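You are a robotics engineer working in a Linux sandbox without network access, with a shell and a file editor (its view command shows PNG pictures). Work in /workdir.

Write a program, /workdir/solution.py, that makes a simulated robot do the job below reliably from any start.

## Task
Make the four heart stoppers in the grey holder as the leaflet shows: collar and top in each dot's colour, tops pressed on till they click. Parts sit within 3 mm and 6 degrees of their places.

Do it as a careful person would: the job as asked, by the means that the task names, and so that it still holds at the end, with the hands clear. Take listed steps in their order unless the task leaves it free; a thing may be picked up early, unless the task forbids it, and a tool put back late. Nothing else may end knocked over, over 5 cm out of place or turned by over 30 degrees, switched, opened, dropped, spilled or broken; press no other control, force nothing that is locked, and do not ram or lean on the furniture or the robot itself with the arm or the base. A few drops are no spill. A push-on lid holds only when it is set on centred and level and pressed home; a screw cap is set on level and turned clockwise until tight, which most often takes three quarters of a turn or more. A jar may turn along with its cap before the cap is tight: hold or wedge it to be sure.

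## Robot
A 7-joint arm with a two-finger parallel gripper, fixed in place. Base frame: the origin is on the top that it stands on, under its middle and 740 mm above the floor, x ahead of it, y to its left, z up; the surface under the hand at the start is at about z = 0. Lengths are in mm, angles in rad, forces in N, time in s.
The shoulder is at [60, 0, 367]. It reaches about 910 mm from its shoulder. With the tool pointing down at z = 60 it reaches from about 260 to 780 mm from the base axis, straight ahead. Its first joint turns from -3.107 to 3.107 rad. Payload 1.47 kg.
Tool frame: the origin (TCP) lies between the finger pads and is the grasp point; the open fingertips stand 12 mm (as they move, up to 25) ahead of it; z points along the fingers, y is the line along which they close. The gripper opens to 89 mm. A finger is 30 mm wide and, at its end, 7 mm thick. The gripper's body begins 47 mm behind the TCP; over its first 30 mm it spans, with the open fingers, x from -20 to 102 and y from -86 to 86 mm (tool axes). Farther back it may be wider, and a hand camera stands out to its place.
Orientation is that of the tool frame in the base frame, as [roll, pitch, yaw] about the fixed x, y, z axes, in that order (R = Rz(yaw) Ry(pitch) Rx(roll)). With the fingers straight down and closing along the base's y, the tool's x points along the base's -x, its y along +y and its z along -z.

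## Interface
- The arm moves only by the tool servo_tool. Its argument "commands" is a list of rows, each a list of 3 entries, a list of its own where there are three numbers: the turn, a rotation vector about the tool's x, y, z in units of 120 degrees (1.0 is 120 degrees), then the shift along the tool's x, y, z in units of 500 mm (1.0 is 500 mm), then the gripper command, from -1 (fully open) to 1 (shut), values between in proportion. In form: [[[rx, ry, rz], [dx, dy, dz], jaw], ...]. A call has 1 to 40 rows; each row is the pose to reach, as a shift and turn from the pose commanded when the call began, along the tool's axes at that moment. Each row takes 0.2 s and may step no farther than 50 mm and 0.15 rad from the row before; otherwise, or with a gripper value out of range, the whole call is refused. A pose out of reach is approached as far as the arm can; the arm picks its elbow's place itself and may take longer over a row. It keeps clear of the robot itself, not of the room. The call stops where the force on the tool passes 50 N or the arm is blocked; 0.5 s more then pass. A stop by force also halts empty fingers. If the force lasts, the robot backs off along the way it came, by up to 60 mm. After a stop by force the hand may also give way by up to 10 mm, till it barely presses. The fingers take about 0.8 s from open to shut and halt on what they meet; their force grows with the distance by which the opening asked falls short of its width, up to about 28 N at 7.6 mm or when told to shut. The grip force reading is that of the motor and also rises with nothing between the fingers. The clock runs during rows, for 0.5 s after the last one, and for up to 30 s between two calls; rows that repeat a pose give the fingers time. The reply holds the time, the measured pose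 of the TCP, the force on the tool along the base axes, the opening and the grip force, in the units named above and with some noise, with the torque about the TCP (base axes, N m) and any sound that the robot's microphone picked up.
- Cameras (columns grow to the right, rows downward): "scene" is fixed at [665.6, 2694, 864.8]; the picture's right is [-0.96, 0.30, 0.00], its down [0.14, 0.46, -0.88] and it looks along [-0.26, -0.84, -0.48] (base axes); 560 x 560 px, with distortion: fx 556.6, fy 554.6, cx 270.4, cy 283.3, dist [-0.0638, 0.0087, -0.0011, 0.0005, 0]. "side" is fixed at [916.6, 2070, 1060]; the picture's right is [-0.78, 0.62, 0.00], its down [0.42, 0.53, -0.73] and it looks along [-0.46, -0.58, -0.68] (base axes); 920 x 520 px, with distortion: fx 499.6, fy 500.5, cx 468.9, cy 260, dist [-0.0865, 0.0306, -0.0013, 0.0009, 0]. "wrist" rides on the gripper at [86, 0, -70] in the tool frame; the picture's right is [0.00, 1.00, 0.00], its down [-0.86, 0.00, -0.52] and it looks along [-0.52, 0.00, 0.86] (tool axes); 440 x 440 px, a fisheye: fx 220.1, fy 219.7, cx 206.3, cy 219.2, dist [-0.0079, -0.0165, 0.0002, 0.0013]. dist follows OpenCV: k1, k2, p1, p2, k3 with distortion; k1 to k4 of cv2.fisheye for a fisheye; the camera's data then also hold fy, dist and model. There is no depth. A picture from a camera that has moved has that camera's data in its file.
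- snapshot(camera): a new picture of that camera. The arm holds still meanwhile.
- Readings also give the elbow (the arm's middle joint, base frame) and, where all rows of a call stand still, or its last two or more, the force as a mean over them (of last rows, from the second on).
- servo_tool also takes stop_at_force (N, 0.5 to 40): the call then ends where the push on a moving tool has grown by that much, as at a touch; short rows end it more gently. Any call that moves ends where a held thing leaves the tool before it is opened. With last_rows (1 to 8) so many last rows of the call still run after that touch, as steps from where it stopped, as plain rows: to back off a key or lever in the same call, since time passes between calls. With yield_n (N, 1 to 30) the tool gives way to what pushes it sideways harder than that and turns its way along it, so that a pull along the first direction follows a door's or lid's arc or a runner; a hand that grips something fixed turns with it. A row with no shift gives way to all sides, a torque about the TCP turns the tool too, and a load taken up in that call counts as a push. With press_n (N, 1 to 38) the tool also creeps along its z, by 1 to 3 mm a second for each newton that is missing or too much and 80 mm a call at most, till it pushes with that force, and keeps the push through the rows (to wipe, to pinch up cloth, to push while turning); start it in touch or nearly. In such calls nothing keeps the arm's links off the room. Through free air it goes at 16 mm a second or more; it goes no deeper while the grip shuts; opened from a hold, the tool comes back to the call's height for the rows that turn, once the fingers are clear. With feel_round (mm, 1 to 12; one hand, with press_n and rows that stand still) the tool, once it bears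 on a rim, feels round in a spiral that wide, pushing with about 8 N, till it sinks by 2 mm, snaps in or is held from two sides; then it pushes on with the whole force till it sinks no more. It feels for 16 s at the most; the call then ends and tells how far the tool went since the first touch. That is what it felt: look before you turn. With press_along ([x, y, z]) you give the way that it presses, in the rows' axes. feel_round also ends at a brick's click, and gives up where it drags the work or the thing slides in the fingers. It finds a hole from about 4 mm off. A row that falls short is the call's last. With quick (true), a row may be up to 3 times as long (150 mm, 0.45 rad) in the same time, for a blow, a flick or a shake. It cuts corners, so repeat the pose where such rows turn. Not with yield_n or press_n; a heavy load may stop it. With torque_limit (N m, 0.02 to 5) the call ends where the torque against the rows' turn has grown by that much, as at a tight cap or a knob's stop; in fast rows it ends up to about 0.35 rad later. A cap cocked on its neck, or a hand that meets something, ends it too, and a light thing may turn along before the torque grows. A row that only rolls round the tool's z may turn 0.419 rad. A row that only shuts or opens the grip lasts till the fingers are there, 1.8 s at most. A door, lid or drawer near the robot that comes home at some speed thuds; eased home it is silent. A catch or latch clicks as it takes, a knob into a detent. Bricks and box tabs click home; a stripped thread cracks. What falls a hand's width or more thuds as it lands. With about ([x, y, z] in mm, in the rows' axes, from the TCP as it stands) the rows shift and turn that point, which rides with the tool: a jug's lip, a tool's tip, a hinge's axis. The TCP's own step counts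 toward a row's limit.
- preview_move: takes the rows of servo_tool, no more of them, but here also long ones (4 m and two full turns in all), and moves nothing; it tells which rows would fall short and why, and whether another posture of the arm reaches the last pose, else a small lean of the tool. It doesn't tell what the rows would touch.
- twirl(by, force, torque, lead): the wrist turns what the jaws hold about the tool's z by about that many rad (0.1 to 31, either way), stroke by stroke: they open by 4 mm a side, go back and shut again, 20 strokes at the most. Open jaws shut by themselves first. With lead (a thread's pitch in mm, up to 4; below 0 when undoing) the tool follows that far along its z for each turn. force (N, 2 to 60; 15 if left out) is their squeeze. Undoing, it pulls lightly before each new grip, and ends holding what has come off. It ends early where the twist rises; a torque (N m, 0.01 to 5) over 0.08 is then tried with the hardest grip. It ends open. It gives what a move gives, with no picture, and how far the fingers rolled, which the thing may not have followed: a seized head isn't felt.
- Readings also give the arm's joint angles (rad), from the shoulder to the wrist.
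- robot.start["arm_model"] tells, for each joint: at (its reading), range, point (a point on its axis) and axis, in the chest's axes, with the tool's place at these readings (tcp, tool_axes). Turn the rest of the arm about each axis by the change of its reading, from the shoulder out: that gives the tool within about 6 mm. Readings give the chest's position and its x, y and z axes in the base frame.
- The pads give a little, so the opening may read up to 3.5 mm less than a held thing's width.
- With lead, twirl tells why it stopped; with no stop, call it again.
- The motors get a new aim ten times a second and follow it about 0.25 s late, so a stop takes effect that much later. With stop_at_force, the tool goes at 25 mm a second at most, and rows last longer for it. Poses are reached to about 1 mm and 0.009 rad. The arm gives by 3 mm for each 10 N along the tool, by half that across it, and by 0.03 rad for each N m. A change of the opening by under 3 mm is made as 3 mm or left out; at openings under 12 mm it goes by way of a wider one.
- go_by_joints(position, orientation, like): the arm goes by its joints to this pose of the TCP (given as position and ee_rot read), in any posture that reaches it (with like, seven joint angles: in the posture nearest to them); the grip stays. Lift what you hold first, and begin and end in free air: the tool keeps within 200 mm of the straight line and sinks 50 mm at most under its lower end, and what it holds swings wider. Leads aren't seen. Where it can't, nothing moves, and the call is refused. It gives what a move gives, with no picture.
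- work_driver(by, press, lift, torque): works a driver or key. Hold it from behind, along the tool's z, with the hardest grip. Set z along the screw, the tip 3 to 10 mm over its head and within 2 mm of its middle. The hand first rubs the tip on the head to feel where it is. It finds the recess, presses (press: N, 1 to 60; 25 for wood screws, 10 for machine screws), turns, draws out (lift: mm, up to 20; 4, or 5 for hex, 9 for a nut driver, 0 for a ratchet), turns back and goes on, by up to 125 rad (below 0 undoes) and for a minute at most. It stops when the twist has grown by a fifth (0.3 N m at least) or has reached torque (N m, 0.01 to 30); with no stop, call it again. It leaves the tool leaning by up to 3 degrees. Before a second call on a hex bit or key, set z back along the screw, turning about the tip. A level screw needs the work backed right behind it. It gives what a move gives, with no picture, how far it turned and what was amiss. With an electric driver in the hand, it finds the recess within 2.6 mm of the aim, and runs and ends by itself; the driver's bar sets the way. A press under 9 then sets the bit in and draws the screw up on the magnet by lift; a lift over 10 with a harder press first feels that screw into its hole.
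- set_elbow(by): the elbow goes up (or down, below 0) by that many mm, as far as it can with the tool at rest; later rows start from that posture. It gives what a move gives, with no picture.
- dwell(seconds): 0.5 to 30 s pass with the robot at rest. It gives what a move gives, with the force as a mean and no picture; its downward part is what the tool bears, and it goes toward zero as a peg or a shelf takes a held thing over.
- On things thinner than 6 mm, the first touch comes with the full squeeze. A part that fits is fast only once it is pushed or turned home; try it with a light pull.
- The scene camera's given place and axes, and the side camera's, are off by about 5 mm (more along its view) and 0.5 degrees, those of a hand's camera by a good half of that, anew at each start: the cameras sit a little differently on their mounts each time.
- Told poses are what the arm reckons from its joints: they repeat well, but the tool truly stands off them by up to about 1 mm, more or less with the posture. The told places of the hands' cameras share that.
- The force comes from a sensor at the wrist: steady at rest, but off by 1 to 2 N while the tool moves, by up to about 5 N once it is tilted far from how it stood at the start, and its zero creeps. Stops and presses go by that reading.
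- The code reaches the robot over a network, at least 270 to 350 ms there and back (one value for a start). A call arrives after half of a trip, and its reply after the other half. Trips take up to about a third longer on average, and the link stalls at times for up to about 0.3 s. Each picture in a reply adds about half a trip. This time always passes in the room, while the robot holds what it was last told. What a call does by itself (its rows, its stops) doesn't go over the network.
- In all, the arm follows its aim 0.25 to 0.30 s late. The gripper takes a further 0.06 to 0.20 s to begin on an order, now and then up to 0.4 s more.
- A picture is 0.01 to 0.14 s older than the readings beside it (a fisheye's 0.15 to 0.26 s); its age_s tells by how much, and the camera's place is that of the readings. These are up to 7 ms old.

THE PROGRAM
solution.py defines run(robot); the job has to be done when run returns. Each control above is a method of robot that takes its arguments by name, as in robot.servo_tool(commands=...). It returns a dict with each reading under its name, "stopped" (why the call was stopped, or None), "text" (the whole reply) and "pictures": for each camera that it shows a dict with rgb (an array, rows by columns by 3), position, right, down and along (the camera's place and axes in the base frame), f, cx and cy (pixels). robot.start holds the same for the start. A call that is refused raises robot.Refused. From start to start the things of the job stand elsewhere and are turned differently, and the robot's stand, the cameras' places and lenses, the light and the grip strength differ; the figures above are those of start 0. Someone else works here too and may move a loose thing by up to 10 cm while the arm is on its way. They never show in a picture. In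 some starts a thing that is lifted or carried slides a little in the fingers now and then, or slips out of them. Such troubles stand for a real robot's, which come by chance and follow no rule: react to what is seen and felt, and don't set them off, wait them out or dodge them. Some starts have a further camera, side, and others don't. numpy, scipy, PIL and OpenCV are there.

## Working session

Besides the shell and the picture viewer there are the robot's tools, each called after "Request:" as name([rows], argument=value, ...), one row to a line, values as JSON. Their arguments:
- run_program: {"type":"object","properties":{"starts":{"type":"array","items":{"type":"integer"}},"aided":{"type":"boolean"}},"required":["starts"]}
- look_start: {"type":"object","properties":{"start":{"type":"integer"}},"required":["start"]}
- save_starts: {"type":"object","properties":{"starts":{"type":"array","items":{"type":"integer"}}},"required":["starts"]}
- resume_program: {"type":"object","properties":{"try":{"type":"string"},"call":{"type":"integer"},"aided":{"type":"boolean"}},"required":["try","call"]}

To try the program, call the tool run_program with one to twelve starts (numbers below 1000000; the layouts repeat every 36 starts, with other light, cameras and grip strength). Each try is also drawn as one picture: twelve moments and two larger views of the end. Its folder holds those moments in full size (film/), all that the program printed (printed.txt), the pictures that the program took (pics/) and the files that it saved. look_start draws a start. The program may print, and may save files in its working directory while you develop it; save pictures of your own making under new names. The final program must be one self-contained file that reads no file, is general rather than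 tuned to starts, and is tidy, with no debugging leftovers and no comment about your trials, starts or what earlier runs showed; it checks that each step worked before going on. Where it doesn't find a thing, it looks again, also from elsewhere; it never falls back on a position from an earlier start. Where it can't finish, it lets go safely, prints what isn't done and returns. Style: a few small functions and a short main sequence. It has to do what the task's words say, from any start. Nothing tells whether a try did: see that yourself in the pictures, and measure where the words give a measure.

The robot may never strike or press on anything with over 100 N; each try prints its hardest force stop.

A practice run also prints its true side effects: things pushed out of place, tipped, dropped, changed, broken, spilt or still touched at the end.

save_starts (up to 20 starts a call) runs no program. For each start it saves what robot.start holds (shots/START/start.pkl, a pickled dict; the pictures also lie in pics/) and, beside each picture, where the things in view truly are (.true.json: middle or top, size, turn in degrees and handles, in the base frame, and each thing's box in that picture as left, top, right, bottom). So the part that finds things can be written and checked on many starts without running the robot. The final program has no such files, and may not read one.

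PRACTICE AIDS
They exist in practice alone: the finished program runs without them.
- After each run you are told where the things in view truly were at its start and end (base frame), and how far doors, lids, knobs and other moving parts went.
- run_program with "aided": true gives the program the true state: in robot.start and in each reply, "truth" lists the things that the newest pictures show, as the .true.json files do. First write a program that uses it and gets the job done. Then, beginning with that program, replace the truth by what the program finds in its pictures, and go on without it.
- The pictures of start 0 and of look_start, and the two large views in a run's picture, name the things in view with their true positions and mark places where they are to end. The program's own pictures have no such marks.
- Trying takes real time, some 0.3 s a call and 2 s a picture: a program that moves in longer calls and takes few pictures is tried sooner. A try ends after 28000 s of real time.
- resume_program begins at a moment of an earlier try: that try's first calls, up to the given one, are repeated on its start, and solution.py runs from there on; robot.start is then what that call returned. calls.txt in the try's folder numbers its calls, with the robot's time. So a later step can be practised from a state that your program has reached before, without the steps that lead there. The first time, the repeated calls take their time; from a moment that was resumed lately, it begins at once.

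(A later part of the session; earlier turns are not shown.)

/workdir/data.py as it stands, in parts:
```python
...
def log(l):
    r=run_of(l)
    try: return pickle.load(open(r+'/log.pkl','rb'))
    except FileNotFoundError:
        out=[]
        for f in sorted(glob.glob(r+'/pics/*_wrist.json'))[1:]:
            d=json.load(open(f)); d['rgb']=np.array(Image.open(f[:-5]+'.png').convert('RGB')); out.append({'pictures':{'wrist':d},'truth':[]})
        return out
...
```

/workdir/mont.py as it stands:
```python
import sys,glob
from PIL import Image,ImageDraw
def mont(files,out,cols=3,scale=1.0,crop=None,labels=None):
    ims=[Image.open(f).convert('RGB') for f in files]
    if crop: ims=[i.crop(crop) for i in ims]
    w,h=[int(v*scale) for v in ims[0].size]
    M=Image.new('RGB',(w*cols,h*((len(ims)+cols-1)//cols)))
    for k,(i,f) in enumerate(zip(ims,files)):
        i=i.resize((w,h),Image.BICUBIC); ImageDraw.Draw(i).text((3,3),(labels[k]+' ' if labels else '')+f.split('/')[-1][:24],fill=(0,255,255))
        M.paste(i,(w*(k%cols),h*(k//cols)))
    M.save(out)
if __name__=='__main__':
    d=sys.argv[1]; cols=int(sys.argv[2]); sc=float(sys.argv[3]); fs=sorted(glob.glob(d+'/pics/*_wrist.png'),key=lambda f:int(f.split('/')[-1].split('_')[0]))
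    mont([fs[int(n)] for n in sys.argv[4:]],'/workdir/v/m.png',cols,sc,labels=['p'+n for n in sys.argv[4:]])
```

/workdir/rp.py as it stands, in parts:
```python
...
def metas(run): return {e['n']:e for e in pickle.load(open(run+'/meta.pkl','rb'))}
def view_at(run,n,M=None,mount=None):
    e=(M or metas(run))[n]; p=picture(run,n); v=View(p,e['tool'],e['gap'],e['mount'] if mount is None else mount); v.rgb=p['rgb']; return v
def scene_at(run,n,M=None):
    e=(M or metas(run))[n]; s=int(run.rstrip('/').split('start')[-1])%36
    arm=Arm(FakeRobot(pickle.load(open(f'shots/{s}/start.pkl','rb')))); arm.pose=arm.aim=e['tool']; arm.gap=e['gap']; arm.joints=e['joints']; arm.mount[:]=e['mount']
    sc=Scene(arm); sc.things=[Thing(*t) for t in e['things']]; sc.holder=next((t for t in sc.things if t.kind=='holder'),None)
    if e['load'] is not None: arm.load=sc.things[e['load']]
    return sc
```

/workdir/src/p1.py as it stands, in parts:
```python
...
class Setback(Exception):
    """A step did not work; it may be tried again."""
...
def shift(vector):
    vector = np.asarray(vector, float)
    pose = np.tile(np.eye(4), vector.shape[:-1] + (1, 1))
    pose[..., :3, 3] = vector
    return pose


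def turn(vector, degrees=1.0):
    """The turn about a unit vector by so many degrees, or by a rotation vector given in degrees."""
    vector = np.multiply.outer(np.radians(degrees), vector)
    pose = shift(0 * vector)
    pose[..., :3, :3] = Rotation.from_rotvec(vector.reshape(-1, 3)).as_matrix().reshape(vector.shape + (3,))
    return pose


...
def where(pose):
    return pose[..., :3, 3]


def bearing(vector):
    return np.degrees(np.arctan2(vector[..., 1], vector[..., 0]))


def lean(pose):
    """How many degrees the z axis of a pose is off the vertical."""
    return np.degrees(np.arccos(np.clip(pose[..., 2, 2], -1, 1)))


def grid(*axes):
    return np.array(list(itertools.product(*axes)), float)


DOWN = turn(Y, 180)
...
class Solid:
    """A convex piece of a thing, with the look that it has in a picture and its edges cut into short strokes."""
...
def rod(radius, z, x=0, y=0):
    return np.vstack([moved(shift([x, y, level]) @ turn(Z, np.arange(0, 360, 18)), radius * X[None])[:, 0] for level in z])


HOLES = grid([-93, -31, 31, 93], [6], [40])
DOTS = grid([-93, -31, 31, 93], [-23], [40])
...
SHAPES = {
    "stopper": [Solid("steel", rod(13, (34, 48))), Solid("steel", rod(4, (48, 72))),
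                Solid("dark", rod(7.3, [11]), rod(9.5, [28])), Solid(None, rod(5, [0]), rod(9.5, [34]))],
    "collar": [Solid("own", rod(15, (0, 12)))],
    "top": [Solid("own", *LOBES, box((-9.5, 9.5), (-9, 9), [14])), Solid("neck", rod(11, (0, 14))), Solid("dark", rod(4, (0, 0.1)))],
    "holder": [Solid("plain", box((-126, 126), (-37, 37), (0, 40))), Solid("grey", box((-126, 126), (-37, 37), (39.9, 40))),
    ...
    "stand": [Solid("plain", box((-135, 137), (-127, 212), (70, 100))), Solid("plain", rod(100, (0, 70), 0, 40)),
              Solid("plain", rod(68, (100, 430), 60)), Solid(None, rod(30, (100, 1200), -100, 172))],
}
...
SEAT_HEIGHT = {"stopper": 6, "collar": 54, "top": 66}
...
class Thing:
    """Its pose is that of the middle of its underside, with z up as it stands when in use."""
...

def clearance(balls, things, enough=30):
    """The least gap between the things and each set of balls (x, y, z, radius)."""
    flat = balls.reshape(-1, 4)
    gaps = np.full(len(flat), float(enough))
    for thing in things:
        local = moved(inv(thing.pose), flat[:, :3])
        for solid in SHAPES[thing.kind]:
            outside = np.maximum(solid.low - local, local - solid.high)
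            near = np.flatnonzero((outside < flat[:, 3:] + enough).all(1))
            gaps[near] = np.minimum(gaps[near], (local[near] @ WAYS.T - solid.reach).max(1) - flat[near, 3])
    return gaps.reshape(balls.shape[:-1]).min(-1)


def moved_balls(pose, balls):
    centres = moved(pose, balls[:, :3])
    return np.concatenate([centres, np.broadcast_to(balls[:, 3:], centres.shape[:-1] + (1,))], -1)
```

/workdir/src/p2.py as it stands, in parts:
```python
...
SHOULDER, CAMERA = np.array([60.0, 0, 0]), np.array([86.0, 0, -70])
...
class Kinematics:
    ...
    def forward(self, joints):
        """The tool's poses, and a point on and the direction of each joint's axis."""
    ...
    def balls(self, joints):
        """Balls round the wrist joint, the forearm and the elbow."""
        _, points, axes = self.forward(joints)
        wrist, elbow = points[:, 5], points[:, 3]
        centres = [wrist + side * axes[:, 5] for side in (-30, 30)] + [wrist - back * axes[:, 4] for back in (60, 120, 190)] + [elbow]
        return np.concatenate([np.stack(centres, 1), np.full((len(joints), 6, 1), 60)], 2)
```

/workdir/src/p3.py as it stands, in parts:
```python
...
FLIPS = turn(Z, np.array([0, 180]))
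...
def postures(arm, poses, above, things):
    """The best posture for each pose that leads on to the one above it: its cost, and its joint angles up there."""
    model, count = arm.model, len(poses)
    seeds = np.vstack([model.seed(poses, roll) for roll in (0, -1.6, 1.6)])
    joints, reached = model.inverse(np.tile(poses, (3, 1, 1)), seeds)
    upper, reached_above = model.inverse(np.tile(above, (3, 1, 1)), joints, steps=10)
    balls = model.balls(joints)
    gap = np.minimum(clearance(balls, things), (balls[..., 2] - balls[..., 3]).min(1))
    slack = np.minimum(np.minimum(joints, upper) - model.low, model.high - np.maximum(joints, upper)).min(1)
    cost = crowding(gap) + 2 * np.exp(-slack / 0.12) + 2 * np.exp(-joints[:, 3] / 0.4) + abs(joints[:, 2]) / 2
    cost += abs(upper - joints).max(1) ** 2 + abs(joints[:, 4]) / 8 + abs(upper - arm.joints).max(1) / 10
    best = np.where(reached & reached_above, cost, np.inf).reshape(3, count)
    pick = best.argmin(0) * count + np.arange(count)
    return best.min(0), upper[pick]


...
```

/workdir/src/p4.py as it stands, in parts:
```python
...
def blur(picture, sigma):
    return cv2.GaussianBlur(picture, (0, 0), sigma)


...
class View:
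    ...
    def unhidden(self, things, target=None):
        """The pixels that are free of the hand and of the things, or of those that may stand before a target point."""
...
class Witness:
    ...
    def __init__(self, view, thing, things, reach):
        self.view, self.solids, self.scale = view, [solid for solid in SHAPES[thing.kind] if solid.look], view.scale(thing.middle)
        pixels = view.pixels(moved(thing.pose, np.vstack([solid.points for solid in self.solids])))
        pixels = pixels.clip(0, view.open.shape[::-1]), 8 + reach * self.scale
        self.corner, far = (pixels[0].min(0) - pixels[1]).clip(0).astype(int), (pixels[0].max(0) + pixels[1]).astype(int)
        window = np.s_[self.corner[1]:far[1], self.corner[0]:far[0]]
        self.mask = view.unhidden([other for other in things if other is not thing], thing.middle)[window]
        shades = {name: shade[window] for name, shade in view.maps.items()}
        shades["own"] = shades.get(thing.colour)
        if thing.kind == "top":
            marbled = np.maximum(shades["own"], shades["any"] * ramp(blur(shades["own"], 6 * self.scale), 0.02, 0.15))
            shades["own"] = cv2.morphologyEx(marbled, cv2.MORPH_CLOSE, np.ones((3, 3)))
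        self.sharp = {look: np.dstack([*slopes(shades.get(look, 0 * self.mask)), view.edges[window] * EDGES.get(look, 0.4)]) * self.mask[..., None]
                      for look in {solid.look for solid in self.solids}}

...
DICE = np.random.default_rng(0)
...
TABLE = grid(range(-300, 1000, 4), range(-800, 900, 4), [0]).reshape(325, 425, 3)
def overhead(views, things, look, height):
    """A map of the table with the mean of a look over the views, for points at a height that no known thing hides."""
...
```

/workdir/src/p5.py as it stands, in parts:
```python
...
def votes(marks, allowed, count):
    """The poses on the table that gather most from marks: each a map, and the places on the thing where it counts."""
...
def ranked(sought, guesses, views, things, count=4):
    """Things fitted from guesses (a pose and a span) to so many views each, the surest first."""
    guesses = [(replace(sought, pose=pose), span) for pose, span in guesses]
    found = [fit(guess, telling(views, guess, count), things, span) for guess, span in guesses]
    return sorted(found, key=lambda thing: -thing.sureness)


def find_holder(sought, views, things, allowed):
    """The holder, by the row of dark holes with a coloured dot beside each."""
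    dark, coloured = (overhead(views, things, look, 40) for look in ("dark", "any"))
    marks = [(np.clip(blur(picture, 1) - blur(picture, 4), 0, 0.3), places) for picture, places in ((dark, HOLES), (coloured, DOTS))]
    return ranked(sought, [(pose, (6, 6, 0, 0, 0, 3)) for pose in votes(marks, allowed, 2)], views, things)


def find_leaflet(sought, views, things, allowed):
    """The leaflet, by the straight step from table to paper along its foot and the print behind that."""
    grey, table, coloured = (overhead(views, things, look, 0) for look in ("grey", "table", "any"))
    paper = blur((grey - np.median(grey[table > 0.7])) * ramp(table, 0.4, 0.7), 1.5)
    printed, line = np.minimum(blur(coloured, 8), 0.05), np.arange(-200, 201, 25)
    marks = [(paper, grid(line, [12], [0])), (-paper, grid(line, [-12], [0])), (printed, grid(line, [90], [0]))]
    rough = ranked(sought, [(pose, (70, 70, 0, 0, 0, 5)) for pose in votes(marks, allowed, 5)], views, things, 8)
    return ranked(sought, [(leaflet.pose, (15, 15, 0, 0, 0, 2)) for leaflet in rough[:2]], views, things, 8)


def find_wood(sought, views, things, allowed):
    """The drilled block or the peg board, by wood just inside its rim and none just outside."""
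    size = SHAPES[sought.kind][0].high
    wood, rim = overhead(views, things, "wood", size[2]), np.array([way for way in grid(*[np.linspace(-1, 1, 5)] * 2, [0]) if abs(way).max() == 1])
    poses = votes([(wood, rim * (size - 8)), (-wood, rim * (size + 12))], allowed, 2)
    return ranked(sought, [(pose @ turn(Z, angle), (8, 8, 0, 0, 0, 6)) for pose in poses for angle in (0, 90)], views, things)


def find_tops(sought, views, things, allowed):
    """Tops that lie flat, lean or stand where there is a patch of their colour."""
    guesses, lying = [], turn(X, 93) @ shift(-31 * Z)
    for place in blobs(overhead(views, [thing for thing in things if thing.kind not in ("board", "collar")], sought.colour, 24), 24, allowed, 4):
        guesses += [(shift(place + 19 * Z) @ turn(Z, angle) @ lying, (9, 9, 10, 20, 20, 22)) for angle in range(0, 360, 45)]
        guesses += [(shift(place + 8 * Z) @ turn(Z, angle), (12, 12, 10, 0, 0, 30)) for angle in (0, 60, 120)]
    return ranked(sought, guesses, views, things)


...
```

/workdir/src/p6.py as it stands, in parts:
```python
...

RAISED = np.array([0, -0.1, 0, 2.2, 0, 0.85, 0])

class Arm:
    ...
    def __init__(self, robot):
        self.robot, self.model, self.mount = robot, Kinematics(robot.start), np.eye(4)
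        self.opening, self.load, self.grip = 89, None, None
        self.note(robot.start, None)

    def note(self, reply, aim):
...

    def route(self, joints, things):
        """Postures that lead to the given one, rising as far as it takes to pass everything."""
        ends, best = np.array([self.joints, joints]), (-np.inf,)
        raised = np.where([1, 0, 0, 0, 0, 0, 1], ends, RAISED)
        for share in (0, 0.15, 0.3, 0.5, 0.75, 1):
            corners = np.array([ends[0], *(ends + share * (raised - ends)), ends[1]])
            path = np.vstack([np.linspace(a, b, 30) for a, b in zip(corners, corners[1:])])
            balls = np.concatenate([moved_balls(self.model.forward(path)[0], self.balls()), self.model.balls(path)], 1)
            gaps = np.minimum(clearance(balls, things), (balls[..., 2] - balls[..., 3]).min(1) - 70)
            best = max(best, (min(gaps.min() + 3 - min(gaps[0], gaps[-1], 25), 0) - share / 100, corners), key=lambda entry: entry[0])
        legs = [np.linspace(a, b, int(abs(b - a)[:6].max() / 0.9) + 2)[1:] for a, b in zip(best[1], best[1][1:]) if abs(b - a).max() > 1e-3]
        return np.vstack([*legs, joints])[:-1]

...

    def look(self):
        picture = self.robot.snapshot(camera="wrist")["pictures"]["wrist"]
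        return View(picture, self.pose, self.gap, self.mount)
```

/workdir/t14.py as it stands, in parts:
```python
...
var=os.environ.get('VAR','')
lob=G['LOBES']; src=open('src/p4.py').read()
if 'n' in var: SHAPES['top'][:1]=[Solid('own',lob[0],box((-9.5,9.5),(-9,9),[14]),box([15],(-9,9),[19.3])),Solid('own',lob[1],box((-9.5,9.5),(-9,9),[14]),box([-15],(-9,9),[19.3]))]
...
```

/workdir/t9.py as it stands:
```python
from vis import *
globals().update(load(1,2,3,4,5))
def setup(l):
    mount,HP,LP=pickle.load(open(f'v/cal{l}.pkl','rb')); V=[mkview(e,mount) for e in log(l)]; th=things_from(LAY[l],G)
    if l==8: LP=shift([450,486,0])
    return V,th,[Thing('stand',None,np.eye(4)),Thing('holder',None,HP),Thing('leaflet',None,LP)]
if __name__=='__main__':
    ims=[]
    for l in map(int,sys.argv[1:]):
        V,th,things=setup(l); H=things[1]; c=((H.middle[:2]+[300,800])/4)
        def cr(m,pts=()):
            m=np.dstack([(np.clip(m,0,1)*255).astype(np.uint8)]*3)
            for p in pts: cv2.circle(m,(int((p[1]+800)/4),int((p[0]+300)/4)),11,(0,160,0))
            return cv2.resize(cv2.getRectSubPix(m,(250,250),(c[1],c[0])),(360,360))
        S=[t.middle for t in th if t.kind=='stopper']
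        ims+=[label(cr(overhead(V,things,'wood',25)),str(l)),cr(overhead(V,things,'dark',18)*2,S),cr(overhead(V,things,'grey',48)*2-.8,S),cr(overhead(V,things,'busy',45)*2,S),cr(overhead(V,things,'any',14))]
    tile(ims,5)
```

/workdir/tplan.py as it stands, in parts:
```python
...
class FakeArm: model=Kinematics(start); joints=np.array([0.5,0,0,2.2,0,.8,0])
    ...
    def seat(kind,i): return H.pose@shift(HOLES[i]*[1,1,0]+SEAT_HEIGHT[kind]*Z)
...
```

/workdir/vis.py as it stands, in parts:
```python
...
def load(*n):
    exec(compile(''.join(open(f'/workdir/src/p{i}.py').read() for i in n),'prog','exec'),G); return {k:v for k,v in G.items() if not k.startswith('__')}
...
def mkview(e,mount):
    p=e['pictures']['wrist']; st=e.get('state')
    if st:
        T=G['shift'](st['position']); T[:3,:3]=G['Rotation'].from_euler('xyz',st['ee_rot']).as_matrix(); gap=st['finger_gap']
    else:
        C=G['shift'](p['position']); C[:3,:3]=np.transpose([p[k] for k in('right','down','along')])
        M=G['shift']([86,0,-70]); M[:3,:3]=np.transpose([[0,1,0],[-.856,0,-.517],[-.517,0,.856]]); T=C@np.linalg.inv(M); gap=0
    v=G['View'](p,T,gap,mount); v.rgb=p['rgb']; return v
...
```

```bash
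cd /workdir
python - <<'E'
import re
def sub(f,a,b):
    p=open(f).read(); assert a in p,(f,a); open(f,'w').write(p.replace(a,b))
sub('src/p1.py','Solid(None, rod(30, (100, 1200), -100, 172))','Solid(None, rod(70, (100, 1200), -100, 172))')
sub('src/p2.py','''        """Balls round the wrist joint, the forearm and the elbow."""
        _, points, axes = self.forward(joints)
        wrist, elbow = points[:, 5], points[:, 3]
        centres = [wrist + side * axes[:, 5] for side in (-30, 30)] + [wrist - back * axes[:, 4] for back in (60, 120, 190)] + [elbow]
        return np.concatenate([np.stack(centres, 1), np.full((len(joints), 6, 1), 60)], 2)''','''        """Balls round the wrist joint, the forearm, the elbow and the upper arm."""
        _, points, axes = self.forward(joints)
        wrist, elbow = points[:, 5], points[:, 3]
        centres = [wrist + side * axes[:, 5] for side in (-30, 30)] + [wrist - back * axes[:, 4] for back in (60, 120, 190)]
        centres = np.stack(centres + [elbow, elbow - 80 * axes[:, 2]], 1)
        return np.concatenate([centres, np.full_like(centres[..., :1], 60)], 2)''')
sub('src/p3.py','''    best = np.where(reached & reached_above''','''    cost += sum(8 * np.exp(-(norm(upper - failed, axis=1) / 0.4) ** 2) for failed in arm.failures)
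    best = np.where(reached & reached_above''')
p=open('src/p6.py').read()
a=p.index('    def route('); b=p.index('    def look(')
p=p[:a]+'''    def gaps(self, joints, things):
        """How far the arm and its load keep in each posture from the things, and from anything low on the table."""
        balls = np.concatenate([moved_balls(self.model.forward(joints)[0], self.balls()), self.model.balls(joints)], 1)
        return np.minimum(clearance(balls, things), (balls[..., 2] - balls[..., 3]).min(1) - 60)

    def passes(self, start, end, things):
        """Whether the way between two postures is clear; next to its ends it may be as tight as they are."""
        length = abs(end - start).max()
        gone = np.linspace(0, length, int(length / 0.05) + 2)
        gaps = self.gaps(np.linspace(start, end, len(gone)), things)
        return (gaps + 3 > np.minimum(np.minimum(gaps[0] + 30 * gone, gaps[-1] + 30 * gone[::-1]), 20)).all()

    def detours(self, end, things):
        """Roomy postures that are reached from this one by rising and drawing in."""
        raised = np.where([1, 0, 0, 0, 0, 0, 1], end, RAISED)
        ways = np.vstack([raised + swing * np.eye(7)[0] - end for swing in (0, -0.5, 0.5)])
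        vias = np.vstack([end + share * ways for share in (0.15, 0.3, 0.5, 0.75, 1)])
        return [end] + [via for via in vias[self.gaps(vias, things) > 20] if self.passes(end, via, things)]

    def route(self, joints, things):
        """The corners of a short and clear way to a posture."""
        if self.passes(self.joints, joints, things):
            return np.array([self.joints, joints])
        ways = np.array(list(itertools.product([self.joints], self.detours(self.joints, things), self.detours(joints, things), [joints])))
        for way in ways[np.argsort(norm(np.diff(ways, axis=1)[..., :6], axis=2).sum(1))]:
            if self.passes(way[1], way[2], things):
                return way
        self.failures.append(joints)
        raise Setback("there is no clear way for the arm")

    def travel(self, goal, joints, things):
        """Goes by the joints to a pose in a posture, past the things."""
        corners = self.route(joints, [thing for thing in things if thing is not self.load])
        legs = [np.linspace(a, b, int(abs(b - a)[:6].max() / 0.9) + 2)[1:] for a, b in zip(corners, corners[1:]) if (a != b).any()]
        postures = np.vstack(legs)
        for pose, posture in zip([*self.model.forward(postures)[0][:-1], goal], postures):
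            angles = Rotation.from_matrix(pose[:3, :3]).as_euler("xyz")
            try:
                reply = self.robot.go_by_joints(position=where(pose).tolist(), orientation=angles.tolist(), like=posture.tolist())
            except self.robot.Refused as refusal:
                self.failures.append(joints)
                raise Setback(f"a move was refused ({refusal})") from None
            self.note(reply, pose)
            if self.stopped:
                raise Setback("the arm was stopped on its way")

'''+p[b:]
p=p.replace("RAISED = np.array([0, -0.1, 0, 2.2, 0, 0.85, 0])","RAISED = np.array([[0, -0.37, 0, 2.4, 0, 1.1, 0], [0, -0.37, 0, 2.55, 0, 1.2, 0], [0, -0.37, 0, 2.2, 0, 1.45, 0]])")
p=p.replace("self.opening, self.load, self.grip = 89, None, None","self.opening, self.load, self.grip, self.failures = 89, None, None, []")
open('src/p6.py','w').write(p)
E
cat > t20.py <<'E'
from rp import *
import time
for run in ('runs/017_start12','runs/017_start14','runs/017_start15'):
    M=metas(run); worst=0; cnt={}
    for n in range(19,97):
        if n+1 not in M: break
        sc=scene_at(run,n,M); a=sc.arm
        if abs(M[n+1]['joints']-a.joints).max()<0.5 or not sc.holder: continue
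        t=time.time()
        try: P=a.route(M[n+1]['joints'],sc.others(a.load))
        except Setback as e: print(run,n,e,a.gaps(np.array([a.joints,M[n+1]['joints']]),sc.others(a.load))); continue
        worst=max(worst,time.time()-t)
        if len(P)>2: print(n,where(a.model.forward(P)[0]).round().tolist(),f'{time.time()-t:.1f}')
    print(worst)
print(where(a.model.forward(RAISED)[0]),lean(a.model.forward(RAISED)[0]@DOWN))
E
export OMP_NUM_THREADS=1 OPENBLAS_NUM_THREADS=1; python t20.py
```

```text
50 [[355.0, -123.0, 151.0], [355.0, -123.0, 151.0], [339.0, -142.0, 213.0], [320.0, -210.0, 151.0]] 1.4
51 [[320.0, -210.0, 151.0], [336.0, -169.0, 189.0], [326.0, -131.0, 171.0], [345.0, -101.0, 127.0]] 0.9
54 [[347.0, -102.0, 127.0], [360.0, -95.0, 153.0], [510.0, 337.0, 189.0], [512.0, 374.0, 136.0]] 1.2
61 [[430.0, 1.0, 123.0], [441.0, 16.0, 164.0], [330.0, 273.0, 133.0], [330.0, 273.0, 133.0]] 0.6
70 [[269.0, -316.0, 123.0], [353.0, -245.0, 261.0], [371.0, 267.0, 246.0], [308.0, 353.0, 150.0]] 3.5
75 [[356.0, 319.0, 124.0], [356.0, 319.0, 124.0], [265.0, 464.0, 181.0], [258.0, 490.0, 133.0]] 0.5
77 [[259.0, 490.0, 133.0], [259.0, 490.0, 133.0], [379.0, -206.0, 286.0], [278.0, -321.0, 150.0]] 2.4
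82 [[224.0, -291.0, 124.0], [336.0, -268.0, 287.0], [233.0, 511.0, 166.0], [256.0, 352.0, 133.0]] 6.1
84 [[257.0, 352.0, 134.0], [258.0, 440.0, 136.0], [463.0, 283.0, 121.0], [463.0, 283.0, 121.0]] 0.4
6.131412744522095
46 [[240.0, 53.0, 140.0], [240.0, 53.0, 140.0], [383.0, 403.0, 223.0], [180.0, 556.0, 133.0]] 1.1
runs/017_start14 60 there is no clear way for the arm [30. 30.]
runs/017_start14 62 there is no clear way for the arm [30. 30.]
64 [[118.0, 287.0, 150.0], [118.0, 287.0, 150.0], [110.0, 275.0, 146.0], [83.0, 253.0, 122.0]] 0.3
1.1296637058258057
33 [[475.0, 605.0, 162.0], [502.0, 538.0, 222.0], [310.0, 249.0, 171.0], [310.0, 249.0, 171.0]] 0.6
0.5929629802703857
[[423.17  -0.13 331.07]
 [343.73  -0.12 269.1 ]
 [395.1   -0.13 391.48]] [ 0.66 13.66  7.93]
```

```bash
cd /workdir; cat > t21.py <<'E'
from rp import *
run='runs/017_start14'; M=metas(run)
for n in (60,62):
    sc=scene_at(run,n,M); a=sc.arm; th=sc.others(a.load); J=M[n+1]['joints']
    print(a.joints,where(a.pose),J,where(M[n+1]['tool']),a.load)
    A,B=a.detours(a.joints,th),a.detours(J,th); print(len(A),len(B))
    for r in RAISED:
        x,y=[np.where([1,0,0,0,0,0,1],e,r) for e in (a.joints,J)]
        print(a.gaps(np.linspace(a.joints,x,8),th),a.gaps(np.linspace(x,y,12),th),a.gaps(np.linspace(y,J,8),th))
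    print([(str(t),t.middle) for t in th if t.kind in('leaflet',)])
E
python t21.py
```

```text
[-0.33  0.16 -0.12  2.56  0.8   0.82  0.46] [386.2 -57.5 124.5] [ 0.3   0.73  0.02  2.61  1.76 -0.99  0.16] [ 307.8 -172.6  133.1] red top
46 1
[30. 30. 30. 30. 30. 30. 30. 30.] [30. 30. 30. 30. 30. 30. 30. 30. 30. 30. 30. 30.] [ 30.    30.    22.97 -28.59 -45.57  -5.79  -9.76  30.  ]
[30. 30. 30. 30. 30. 30. 30. 30.] [30. 30. 30. 30. 30. 30. 30. 30. 30. 30. 30. 30.] [ 30.    30.    20.75  -9.75 -30.15 -20.06 -14.78  30.  ]
[30. 30. 30. 30. 30. 30. 30. 30.] [30. 30. 30. 30. 30. 30. 30. 30. 30. 30. 30. 30.] [ 30.    30.    30.   -23.88 -58.48  -8.16 -18.25  30.  ]
[('leaflet', array([432.58, 250.55,   0.  ]))]
[ 0.33  0.76  0.    2.6   1.77 -1.    0.21] [ 308.  -173.6  132.9] [ 1.28  0.05  0.23  2.53 -0.04  0.91 -0.02] [ 82.5 301.9 150.1] None
1 37
[ 30.     4.45   4.01 -50.14 -29.53  20.23  30.    30.  ] [30. 30. 30. 30. 30. 30. 30. 30. 30. 30. 30. 30.] [30. 30. 30. 30. 30. 30. 30. 30.]
[ 30.     0.64  -7.84 -35.28  -9.33  21.84  30.    30.  ] [30. 30. 30. 30. 30. 30. 30. 30. 30. 30. 30. 30.] [30. 30. 30. 30. 30. 30. 30. 30.]
[ 30.    -4.56 -11.84 -58.06 -23.72  30.    30.    30.  ] [30. 30. 30. 30. 30. 30. 30. 30. 30. 30. 30. 30.] [30. 30. 30. 30. 30. 30. 30. 30.]
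[('leaflet', array([432.58, 250.55,   0.  ]))]
```

```bash
cd /workdir; python - <<'E'
p=open('src/p6.py').read()
a=p.index('    def detours('); b=p.index('    def travel(')
p=p[:a]+'''    def detours(self, end, things):
        """Roomy postures that are reached from this one by rising, drawing in and swinging aside."""
        raised = np.where([1, 0, 0, 0, 0, 0, 1], end, RAISED) + DICE.normal(size=(80, 7)) * [0.4, 0, 0, 0.15, 0, 0.2, 0]
        vias = end + (raised - end) * (DICE.random((80, 1)) * DICE.choice([0.2, 1, 1.5], (80, 7))).clip(0, 1)
        return [end] + [via for via in vias[self.gaps(vias, things) > 20] if self.passes(end, via, things)]

    def route(self, joints, things):
        """The corners of a short and clear way to a posture."""
        if self.passes(self.joints, joints, things):
            return np.array([self.joints, joints])
        ways = np.array(list(itertools.product([self.joints], self.detours(self.joints, things), self.detours(joints, things), [joints])))
        places = where(self.model.forward(ways.reshape(-1, 7))[0]).reshape(-1, 4, 3)
        lengths = norm(np.diff(np.dstack([ways, places / 150]), axis=1), axis=2).sum(1)
        for some in np.array_split(ways[np.argsort(lengths)], len(ways) // 100 + 1):
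            for way in some[self.gaps((some[:, 1] + some[:, 2]) / 2, things) > 17]:
                if self.passes(way[1], way[2], things):
                    return way
        self.failures.append(joints)
        raise Setback("there is no clear way for the arm")

'''+p[b:]
p=p.replace("RAISED = np.array([[0, -0.37, 0, 2.4, 0, 1.1, 0], [0, -0.37, 0, 2.55, 0, 1.2, 0], [0, -0.37, 0, 2.2, 0, 1.45, 0]])","RAISED = np.array([0, -0.37, 0, 2.4, 0, 1.2, 0])")
open('src/p6.py','w').write(p)
E
sed -i '$d' t20.py; export OMP_NUM_THREADS=1 OPENBLAS_NUM_THREADS=1; python t20.py
```

```text
50 [[355.0, -123.0, 151.0], [340.0, -121.0, 164.0], [307.0, -166.0, 165.0], [320.0, -210.0, 151.0]] 0.7
51 [[320.0, -210.0, 151.0], [298.0, -185.0, 153.0], [321.0, -104.0, 155.0], [345.0, -101.0, 127.0]] 2.3
54 [[347.0, -102.0, 127.0], [375.0, -29.0, 179.0], [527.0, 329.0, 180.0], [512.0, 374.0, 136.0]] 1.1
61 [[430.0, 1.0, 123.0], [453.0, -3.0, 168.0], [330.0, 273.0, 133.0], [330.0, 273.0, 133.0]] 0.9
70 [[269.0, -316.0, 123.0], [234.0, -170.0, 168.0], [308.0, 353.0, 150.0], [308.0, 353.0, 150.0]] 3.7
75 [[356.0, 319.0, 124.0], [355.0, 319.0, 133.0], [285.0, 485.0, 180.0], [258.0, 490.0, 133.0]] 0.8
77 [[259.0, 490.0, 133.0], [259.0, 490.0, 133.0], [174.0, -151.0, 155.0], [278.0, -321.0, 150.0]] 6.3
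82 [[224.0, -291.0, 124.0], [244.0, -160.0, 208.0], [250.0, 427.0, 130.0], [256.0, 352.0, 133.0]] 2.4
84 [[257.0, 352.0, 134.0], [283.0, 384.0, 138.0], [464.0, 283.0, 133.0], [463.0, 283.0, 121.0]] 0.6
6.286792993545532
46 [[240.0, 53.0, 140.0], [263.0, 184.0, 195.0], [180.0, 556.0, 133.0], [180.0, 556.0, 133.0]] 1.0
60 [[386.0, -58.0, 125.0], [386.0, -58.0, 125.0], [423.0, -190.0, 243.0], [308.0, -173.0, 133.0]] 0.9
62 [[308.0, -174.0, 133.0], [475.0, -211.0, 402.0], [83.0, 302.0, 151.0], [83.0, 302.0, 151.0]] 5.5
64 [[118.0, 287.0, 150.0], [118.0, 287.0, 150.0], [87.0, 258.0, 125.0], [83.0, 253.0, 122.0]] 0.7
5.521792888641357
33 [[475.0, 605.0, 162.0], [468.0, 591.0, 174.0], [310.0, 249.0, 171.0], [310.0, 249.0, 171.0]] 1.0
0.9692113399505615
```

```bash
cd /workdir; cat data.py; cat t11.py; cat par.sh; cat world.py
```

```text
import glob,pickle,json,numpy as np
from PIL import Image
def run_of(l): return glob.glob(f'/workdir/runs/01[1-4]_start{72+l}')[0]
def log(l):
    r=run_of(l)
    try: return pickle.load(open(r+'/log.pkl','rb'))
    except FileNotFoundError:
        out=[]
        for f in sorted(glob.glob(r+'/pics/*_wrist.json'))[1:]:
            d=json.load(open(f)); d['rgb']=np.array(Image.open(f[:-5]+'.png').convert('RGB')); out.append({'pictures':{'wrist':d},'truth':[]})
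        return out
LAY=pickle.load(open('/workdir/layouts.pkl','rb'))
from t9 import *
def d(t,th):
    c=[o for o in th if o.kind==t.kind and o.colour==t.colour]
    if not c: return -1,None
    o=min(c,key=lambda o:norm(o.middle-t.middle)); return norm(o.middle-t.middle),o
def sh(r,th,n=3): return ' '.join(f'[{t.sureness:.2f} e{d(t,th)[0]:.1f}]' for t in r[:n])
if __name__=='__main__':
  for l in map(int,sys.argv[1:]):
    t0=time.time(); V,th,things=setup(l); H=things[1]; allowed=norm(TABLE-H.middle,axis=2)<480
    r=find_leaflet(V[:10],things[:2],allowed); s=f'{l} leaf {sh(r,th)}'; things[2]=r[0]
    for k in('block','board'):
        r=find_wood(k,V,things,allowed); things.append(r[0]); o=d(r[0],th)[1]; s+=f' {k} {sh(r,th)}'
        if o: s+=f' yaw {(bearing(r[0].pose[:3,0])-bearing(o.pose[:3,0])+90)%180-90:.1f}'
    print(s,f't{time.time()-t0:.0f}',flush=True); pickle.dump([(t.kind,t.colour,t.pose) for t in things],open(f'v/big{l}.pkl','wb'))
#!/bin/bash
# par.sh script layouts... : run on two cores
export OMP_NUM_THREADS=1 OPENBLAS_NUM_THREADS=1
s=$1; shift; a=("$@"); n=$(( (${#a[@]}+1)/2 ))
python $s ${a[@]:0:$n} > v/a.txt 2>&1 & python $s ${a[@]:$n} > v/b.txt 2>&1; wait; cat v/a.txt v/b.txt
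# dev: truth -> Things
import numpy as np
KIND={'steel stopper':'stopper','stopper holder':'holder','drilled block':'block','peg board':'board','stopper leaflet':'leaflet'}
def things_from(ts,G):
    Thing,shift,turn,X,Y,Z=[G[k] for k in 'Thing shift turn X Y Z'.split()]
    out=[]
    for t in ts:
        n=t['name']; kind=KIND.get(n) or ('collar' if 'collar' in n else 'top' if 'heart' in n else None)
        if not kind: continue
        col=n.split()[0] if kind in('collar','top') else None
        P=shift(t['centre'])@turn(Z,t['yaw'])
        if kind=='leaflet': P=P@shift([0,-96,0]); P[2,3]=0
        elif kind in('holder','block','board'): P[2,3]=0
        else: P=P@turn(X,t['tilt'])@shift([0,0,-{'stopper':36,'collar':6,'top':24.5}[kind]])
        out.append(Thing(kind,col,P))
    return out
```

```bash
cd /workdir; python - <<'E'
def sub(f,a,b):
    p=open(f).read(); assert a in p,(f,a); open(f,'w').write(p.replace(a,b))
p=open('src/p5.py').read()
a=p.index('def find_holder'); b=p.index('def find_leaflet')
p=p[:a]+'''def rim_marks(picture, kind):
    """Marks for a look that lies just inside the rim of a thing's top and not just outside."""
    size = SHAPES[kind][0].high
    rim = np.array([way for way in grid(*[np.linspace(-1, 1, 5)] * 2, [0]) if abs(way).max() == 1])
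    return [(picture, rim * (size - 8)), (-picture, rim * (size + 12))]


def find_holder(sought, views, things, allowed):
    """The holder, by its grey top with a row of dark holes and one of coloured dots; the parts in it go along."""
    loose, found = [thing for thing in things if thing.slot is None], []
    grey, dark, coloured = (overhead(views, loose, look, 40) for look in ("grey", "dark", "any"))
    marks = [(np.clip(blur(picture, 1) - blur(picture, 4), 0, 0.3), places) for picture, places in ((dark, HOLES), (coloured, DOTS))]
    for pose in votes(marks + rim_marks(grey / 8, "holder"), allowed, 2):
        for pose in pose @ FLIPS:
            riders = [replace(part, pose=pose @ seat(part.kind, part.slot)) for part in things if part not in loose]
            found += ranked(sought, [(pose, (6, 6, 0, 0, 0, 3))], views, loose + riders)
    return sorted(found, key=lambda thing: -thing.sureness)


'''+p[b:]
a=p.index('def find_wood'); b=p.index('def find_tops')
p=p[:a]+'''def find_wood(sought, views, things, allowed):
    """The drilled block or the peg board."""
    wood = overhead(views, things, "wood", SHAPES[sought.kind][0].high[2])
    poses = votes(rim_marks(wood, sought.kind), allowed, 2)
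    return ranked(sought, [(pose @ turn(Z, angle), (8, 8, 0, 0, 0, 6)) for pose in poses for angle in (0, 90)], views, things)


'''+p[b:]
open('src/p5.py','w').write(p)
sub('src/p1.py','''def clearance(''','''def seat(kind, slot):
    """The pose on the holder where a part belongs."""
    return shift(HOLES[slot] * [1, 1, 0] + SEAT_HEIGHT[kind] * Z)


def clearance(''')
sub('src/p4.py','''        self.mask = view.unhidden([other for other in things if other is not thing], thing.middle)[window]''','''        self.mask = view.unhidden(things, None if thing.kind == "holder" else thing.middle)[window]''')
E
cat > t22.py <<'E'
from rp import *
import sys,time
from data import *
from vis import mkview
from world import things_from
allowed=norm(TABLE-SHOULDER,axis=2)<920
def show(r,H): return ' '.join(f'[{t.sureness:.2f} e{norm(t.middle-H.middle):.1f} y{(bearing(t.pose[:3,0])-bearing(H.pose[:3,0])+180)%360-180:.0f}]' for t in r)
for l in sys.argv[1:]:
    t0=time.time()
    if l=='r':
        for run,a,b in (('runs/017_start12',98,106),('runs/017_start14',69,76),('runs/017_start15',55,61)):
            M=metas(run); sc=scene_at(run,a-1,M); V=[view_at(run,n,M) for n in range(a,b)]
            th=[t for t in sc.things if t.kind in('stand',) or t.slot is not None]
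            print(run,show(find_holder(Thing('holder',None,None),V,th,allowed),sc.holder),f'{time.time()-t0:.0f}')
        continue
    l=int(l); L=log(l); V=[mkview(e,np.eye(4)) for e in L[:10]]; H=Thing(*pickle.load(open(f'v/big{l}.pkl','rb'))[1])
    print(l,show(find_holder(Thing('holder',None,None),V,[Thing('stand',None,np.eye(4))],allowed),H),f'{time.time()-t0:.0f}',flush=True)
E
./par.sh t22.py r $(seq 0 35)
```

```text
runs/017_start12 [0.45 e0.5 y-0] [0.30 e0.6 y180] [0.09 e656.2 y176] [0.04 e629.3 y4] 3
runs/017_start14 [0.46 e0.1 y0] [0.29 e0.3 y-180] [0.23 e62.0 y-0] [0.14 e37.7 y180] 5
runs/017_start15 [0.37 e0.2 y-0] [0.22 e0.2 y180] [0.22 e61.7 y-0] [0.13 e73.4 y-180] 7
0 [0.55 e0.2 y-0] [0.29 e0.8 y180] [0.05 e958.6 y63] [0.04 e967.1 y-110] 3
1 [0.57 e1.0 y0] [0.38 e61.5 y0] [0.29 e1.2 y-180] [0.16 e60.7 y-180] 3
2 [0.46 e3.6 y-0] [0.23 e2.5 y180] [0.05 e608.6 y25] [0.04 e605.5 y-158] 3
3 [0.51 e2.2 y0] [0.35 e63.1 y0] [0.22 e1.7 y-180] [0.16 e45.1 y-179] 3
4 [0.36 e2.4 y-0] [0.26 e63.9 y-1] [0.19 e2.1 y-180] [0.12 e61.5 y-180] 3
5 [0.49 e4.4 y0] [0.24 e3.9 y-180] [0.06 e945.3 y-180] [0.05 e958.1 y-2] 3
6 [0.35 e7.1 y-0] [0.19 e8.8 y180] [0.06 e436.9 y16] [0.05 e436.5 y-166] 3
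7 [0.54 e4.1 y-0] [0.30 e126.0 y0] [0.25 e4.6 y180] [0.13 e119.6 y-180] 3
8 [0.47 e0.1 y-0] [0.29 e63.3 y-0] [0.23 e0.9 y-180] [0.14 e63.4 y180] 3
9 [0.59 e2.2 y-0] [0.41 e63.6 y-0] [0.26 e2.6 y180] [0.18 e64.9 y179] 3
10 [0.52 e3.1 y0] [0.24 e9.8 y-180] [0.05 e642.2 y134] [0.04 e638.5 y-50] 3
11 [0.52 e2.4 y0] [0.38 e63.7 y0] [0.22 e2.5 y-180] [0.14 e59.4 y-179] 3
12 [0.48 e4.9 y-0] [0.23 e4.6 y180] [0.05 e657.3 y173] [0.02 e645.8 y-7] 3
13 [0.50 e3.2 y0] [0.36 e58.4 y-0] [0.24 e2.6 y-180] [0.16 e55.6 y-180] 3
14 [0.55 e4.4 y-0] [0.38 e66.2 y-0] [0.25 e12.8 y180] [0.16 e65.3 y-180] 3
15 [0.52 e1.5 y0] [0.26 e122.1 y1] [0.24 e1.4 y-180] [0.10 e122.3 y-171] 3
16 [0.51 e0.8 y-0] [0.35 e62.8 y-0] [0.24 e0.6 y-180] [0.14 e61.5 y-180] 3
17 [0.54 e3.7 y-0] [0.25 e12.5 y180] [0.03 e875.7 y106] [0.01 e865.9 y-72] 3
18 [0.38 e1.0 y0] [0.20 e0.9 y-180] [0.07 e938.9 y155] [0.06 e956.2 y-25] 2
19 [0.47 e1.8 y1] [0.23 e1.5 y-179] [0.08 e600.0 y-2] [0.07 e589.8 y179] 3
20 [0.48 e2.4 y0] [0.23 e3.2 y-180] [0.07 e897.7 y-104] [0.05 e900.8 y75] 3
21 [0.57 e2.6 y-0] [0.38 e59.6 y-0] [0.27 e3.0 y180] [0.16 e54.1 y180] 3
22 [0.51 e3.6 y0] [0.34 e58.0 y0] [0.23 e3.3 y-180] [0.12 e51.8 y-180] 3
23 [0.48 e3.2 y-0] [0.32 e59.5 y-0] [0.23 e2.7 y180] [0.14 e58.9 y-180] 3
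24 [0.45 e6.6 y-0] [0.30 e67.1 y-0] [0.22 e6.8 y180] [0.16 e48.5 y-180] 3
25 [0.35 e1.2 y1] [0.19 e1.9 y-179] [0.08 e756.9 y91] [0.06 e739.3 y-80] 3
26 [0.49 e2.8 y-0] [0.34 e60.8 y-0] [0.22 e3.3 y180] [0.13 e59.2 y180] 3
27 [0.45 e2.6 y0] [0.20 e3.4 y-180] [0.06 e845.8 y85] [0.04 e858.4 y-91] 3
28 [0.49 e2.3 y0] [0.33 e63.7 y0] [0.25 e2.1 y-180] [0.17 e42.6 y-180] 3
29 [0.55 e2.2 y-0] [0.40 e60.9 y-0] [0.24 e2.4 y180] [0.18 e40.7 y180] 3
30 [0.46 e2.4 y-0] [0.31 e63.1 y-0] [0.21 e1.2 y180] [0.13 e62.1 y-180] 3
31 [0.53 e0.1 y0] [0.36 e62.1 y-0] [0.27 e1.0 y-180] [0.16 e62.7 y-180] 3
32 [0.57 e3.6 y-0] [0.38 e65.0 y-0] [0.26 e3.9 y180] [0.15 e65.9 y180] 3
33 [0.62 e0.2 y0] [0.27 e0.4 y-180] [0.03 e893.7 y-126] [0.03 e897.8 y56] 3
34 [0.37 e1.1 y1] [0.28 e61.9 y-0] [0.19 e11.4 y-179] [0.11 e59.0 y180] 3
35 [0.50 e1.7 y-0] [0.34 e60.7 y-0] [0.23 e1.1 y180] [0.14 e59.2 y180] 3
```

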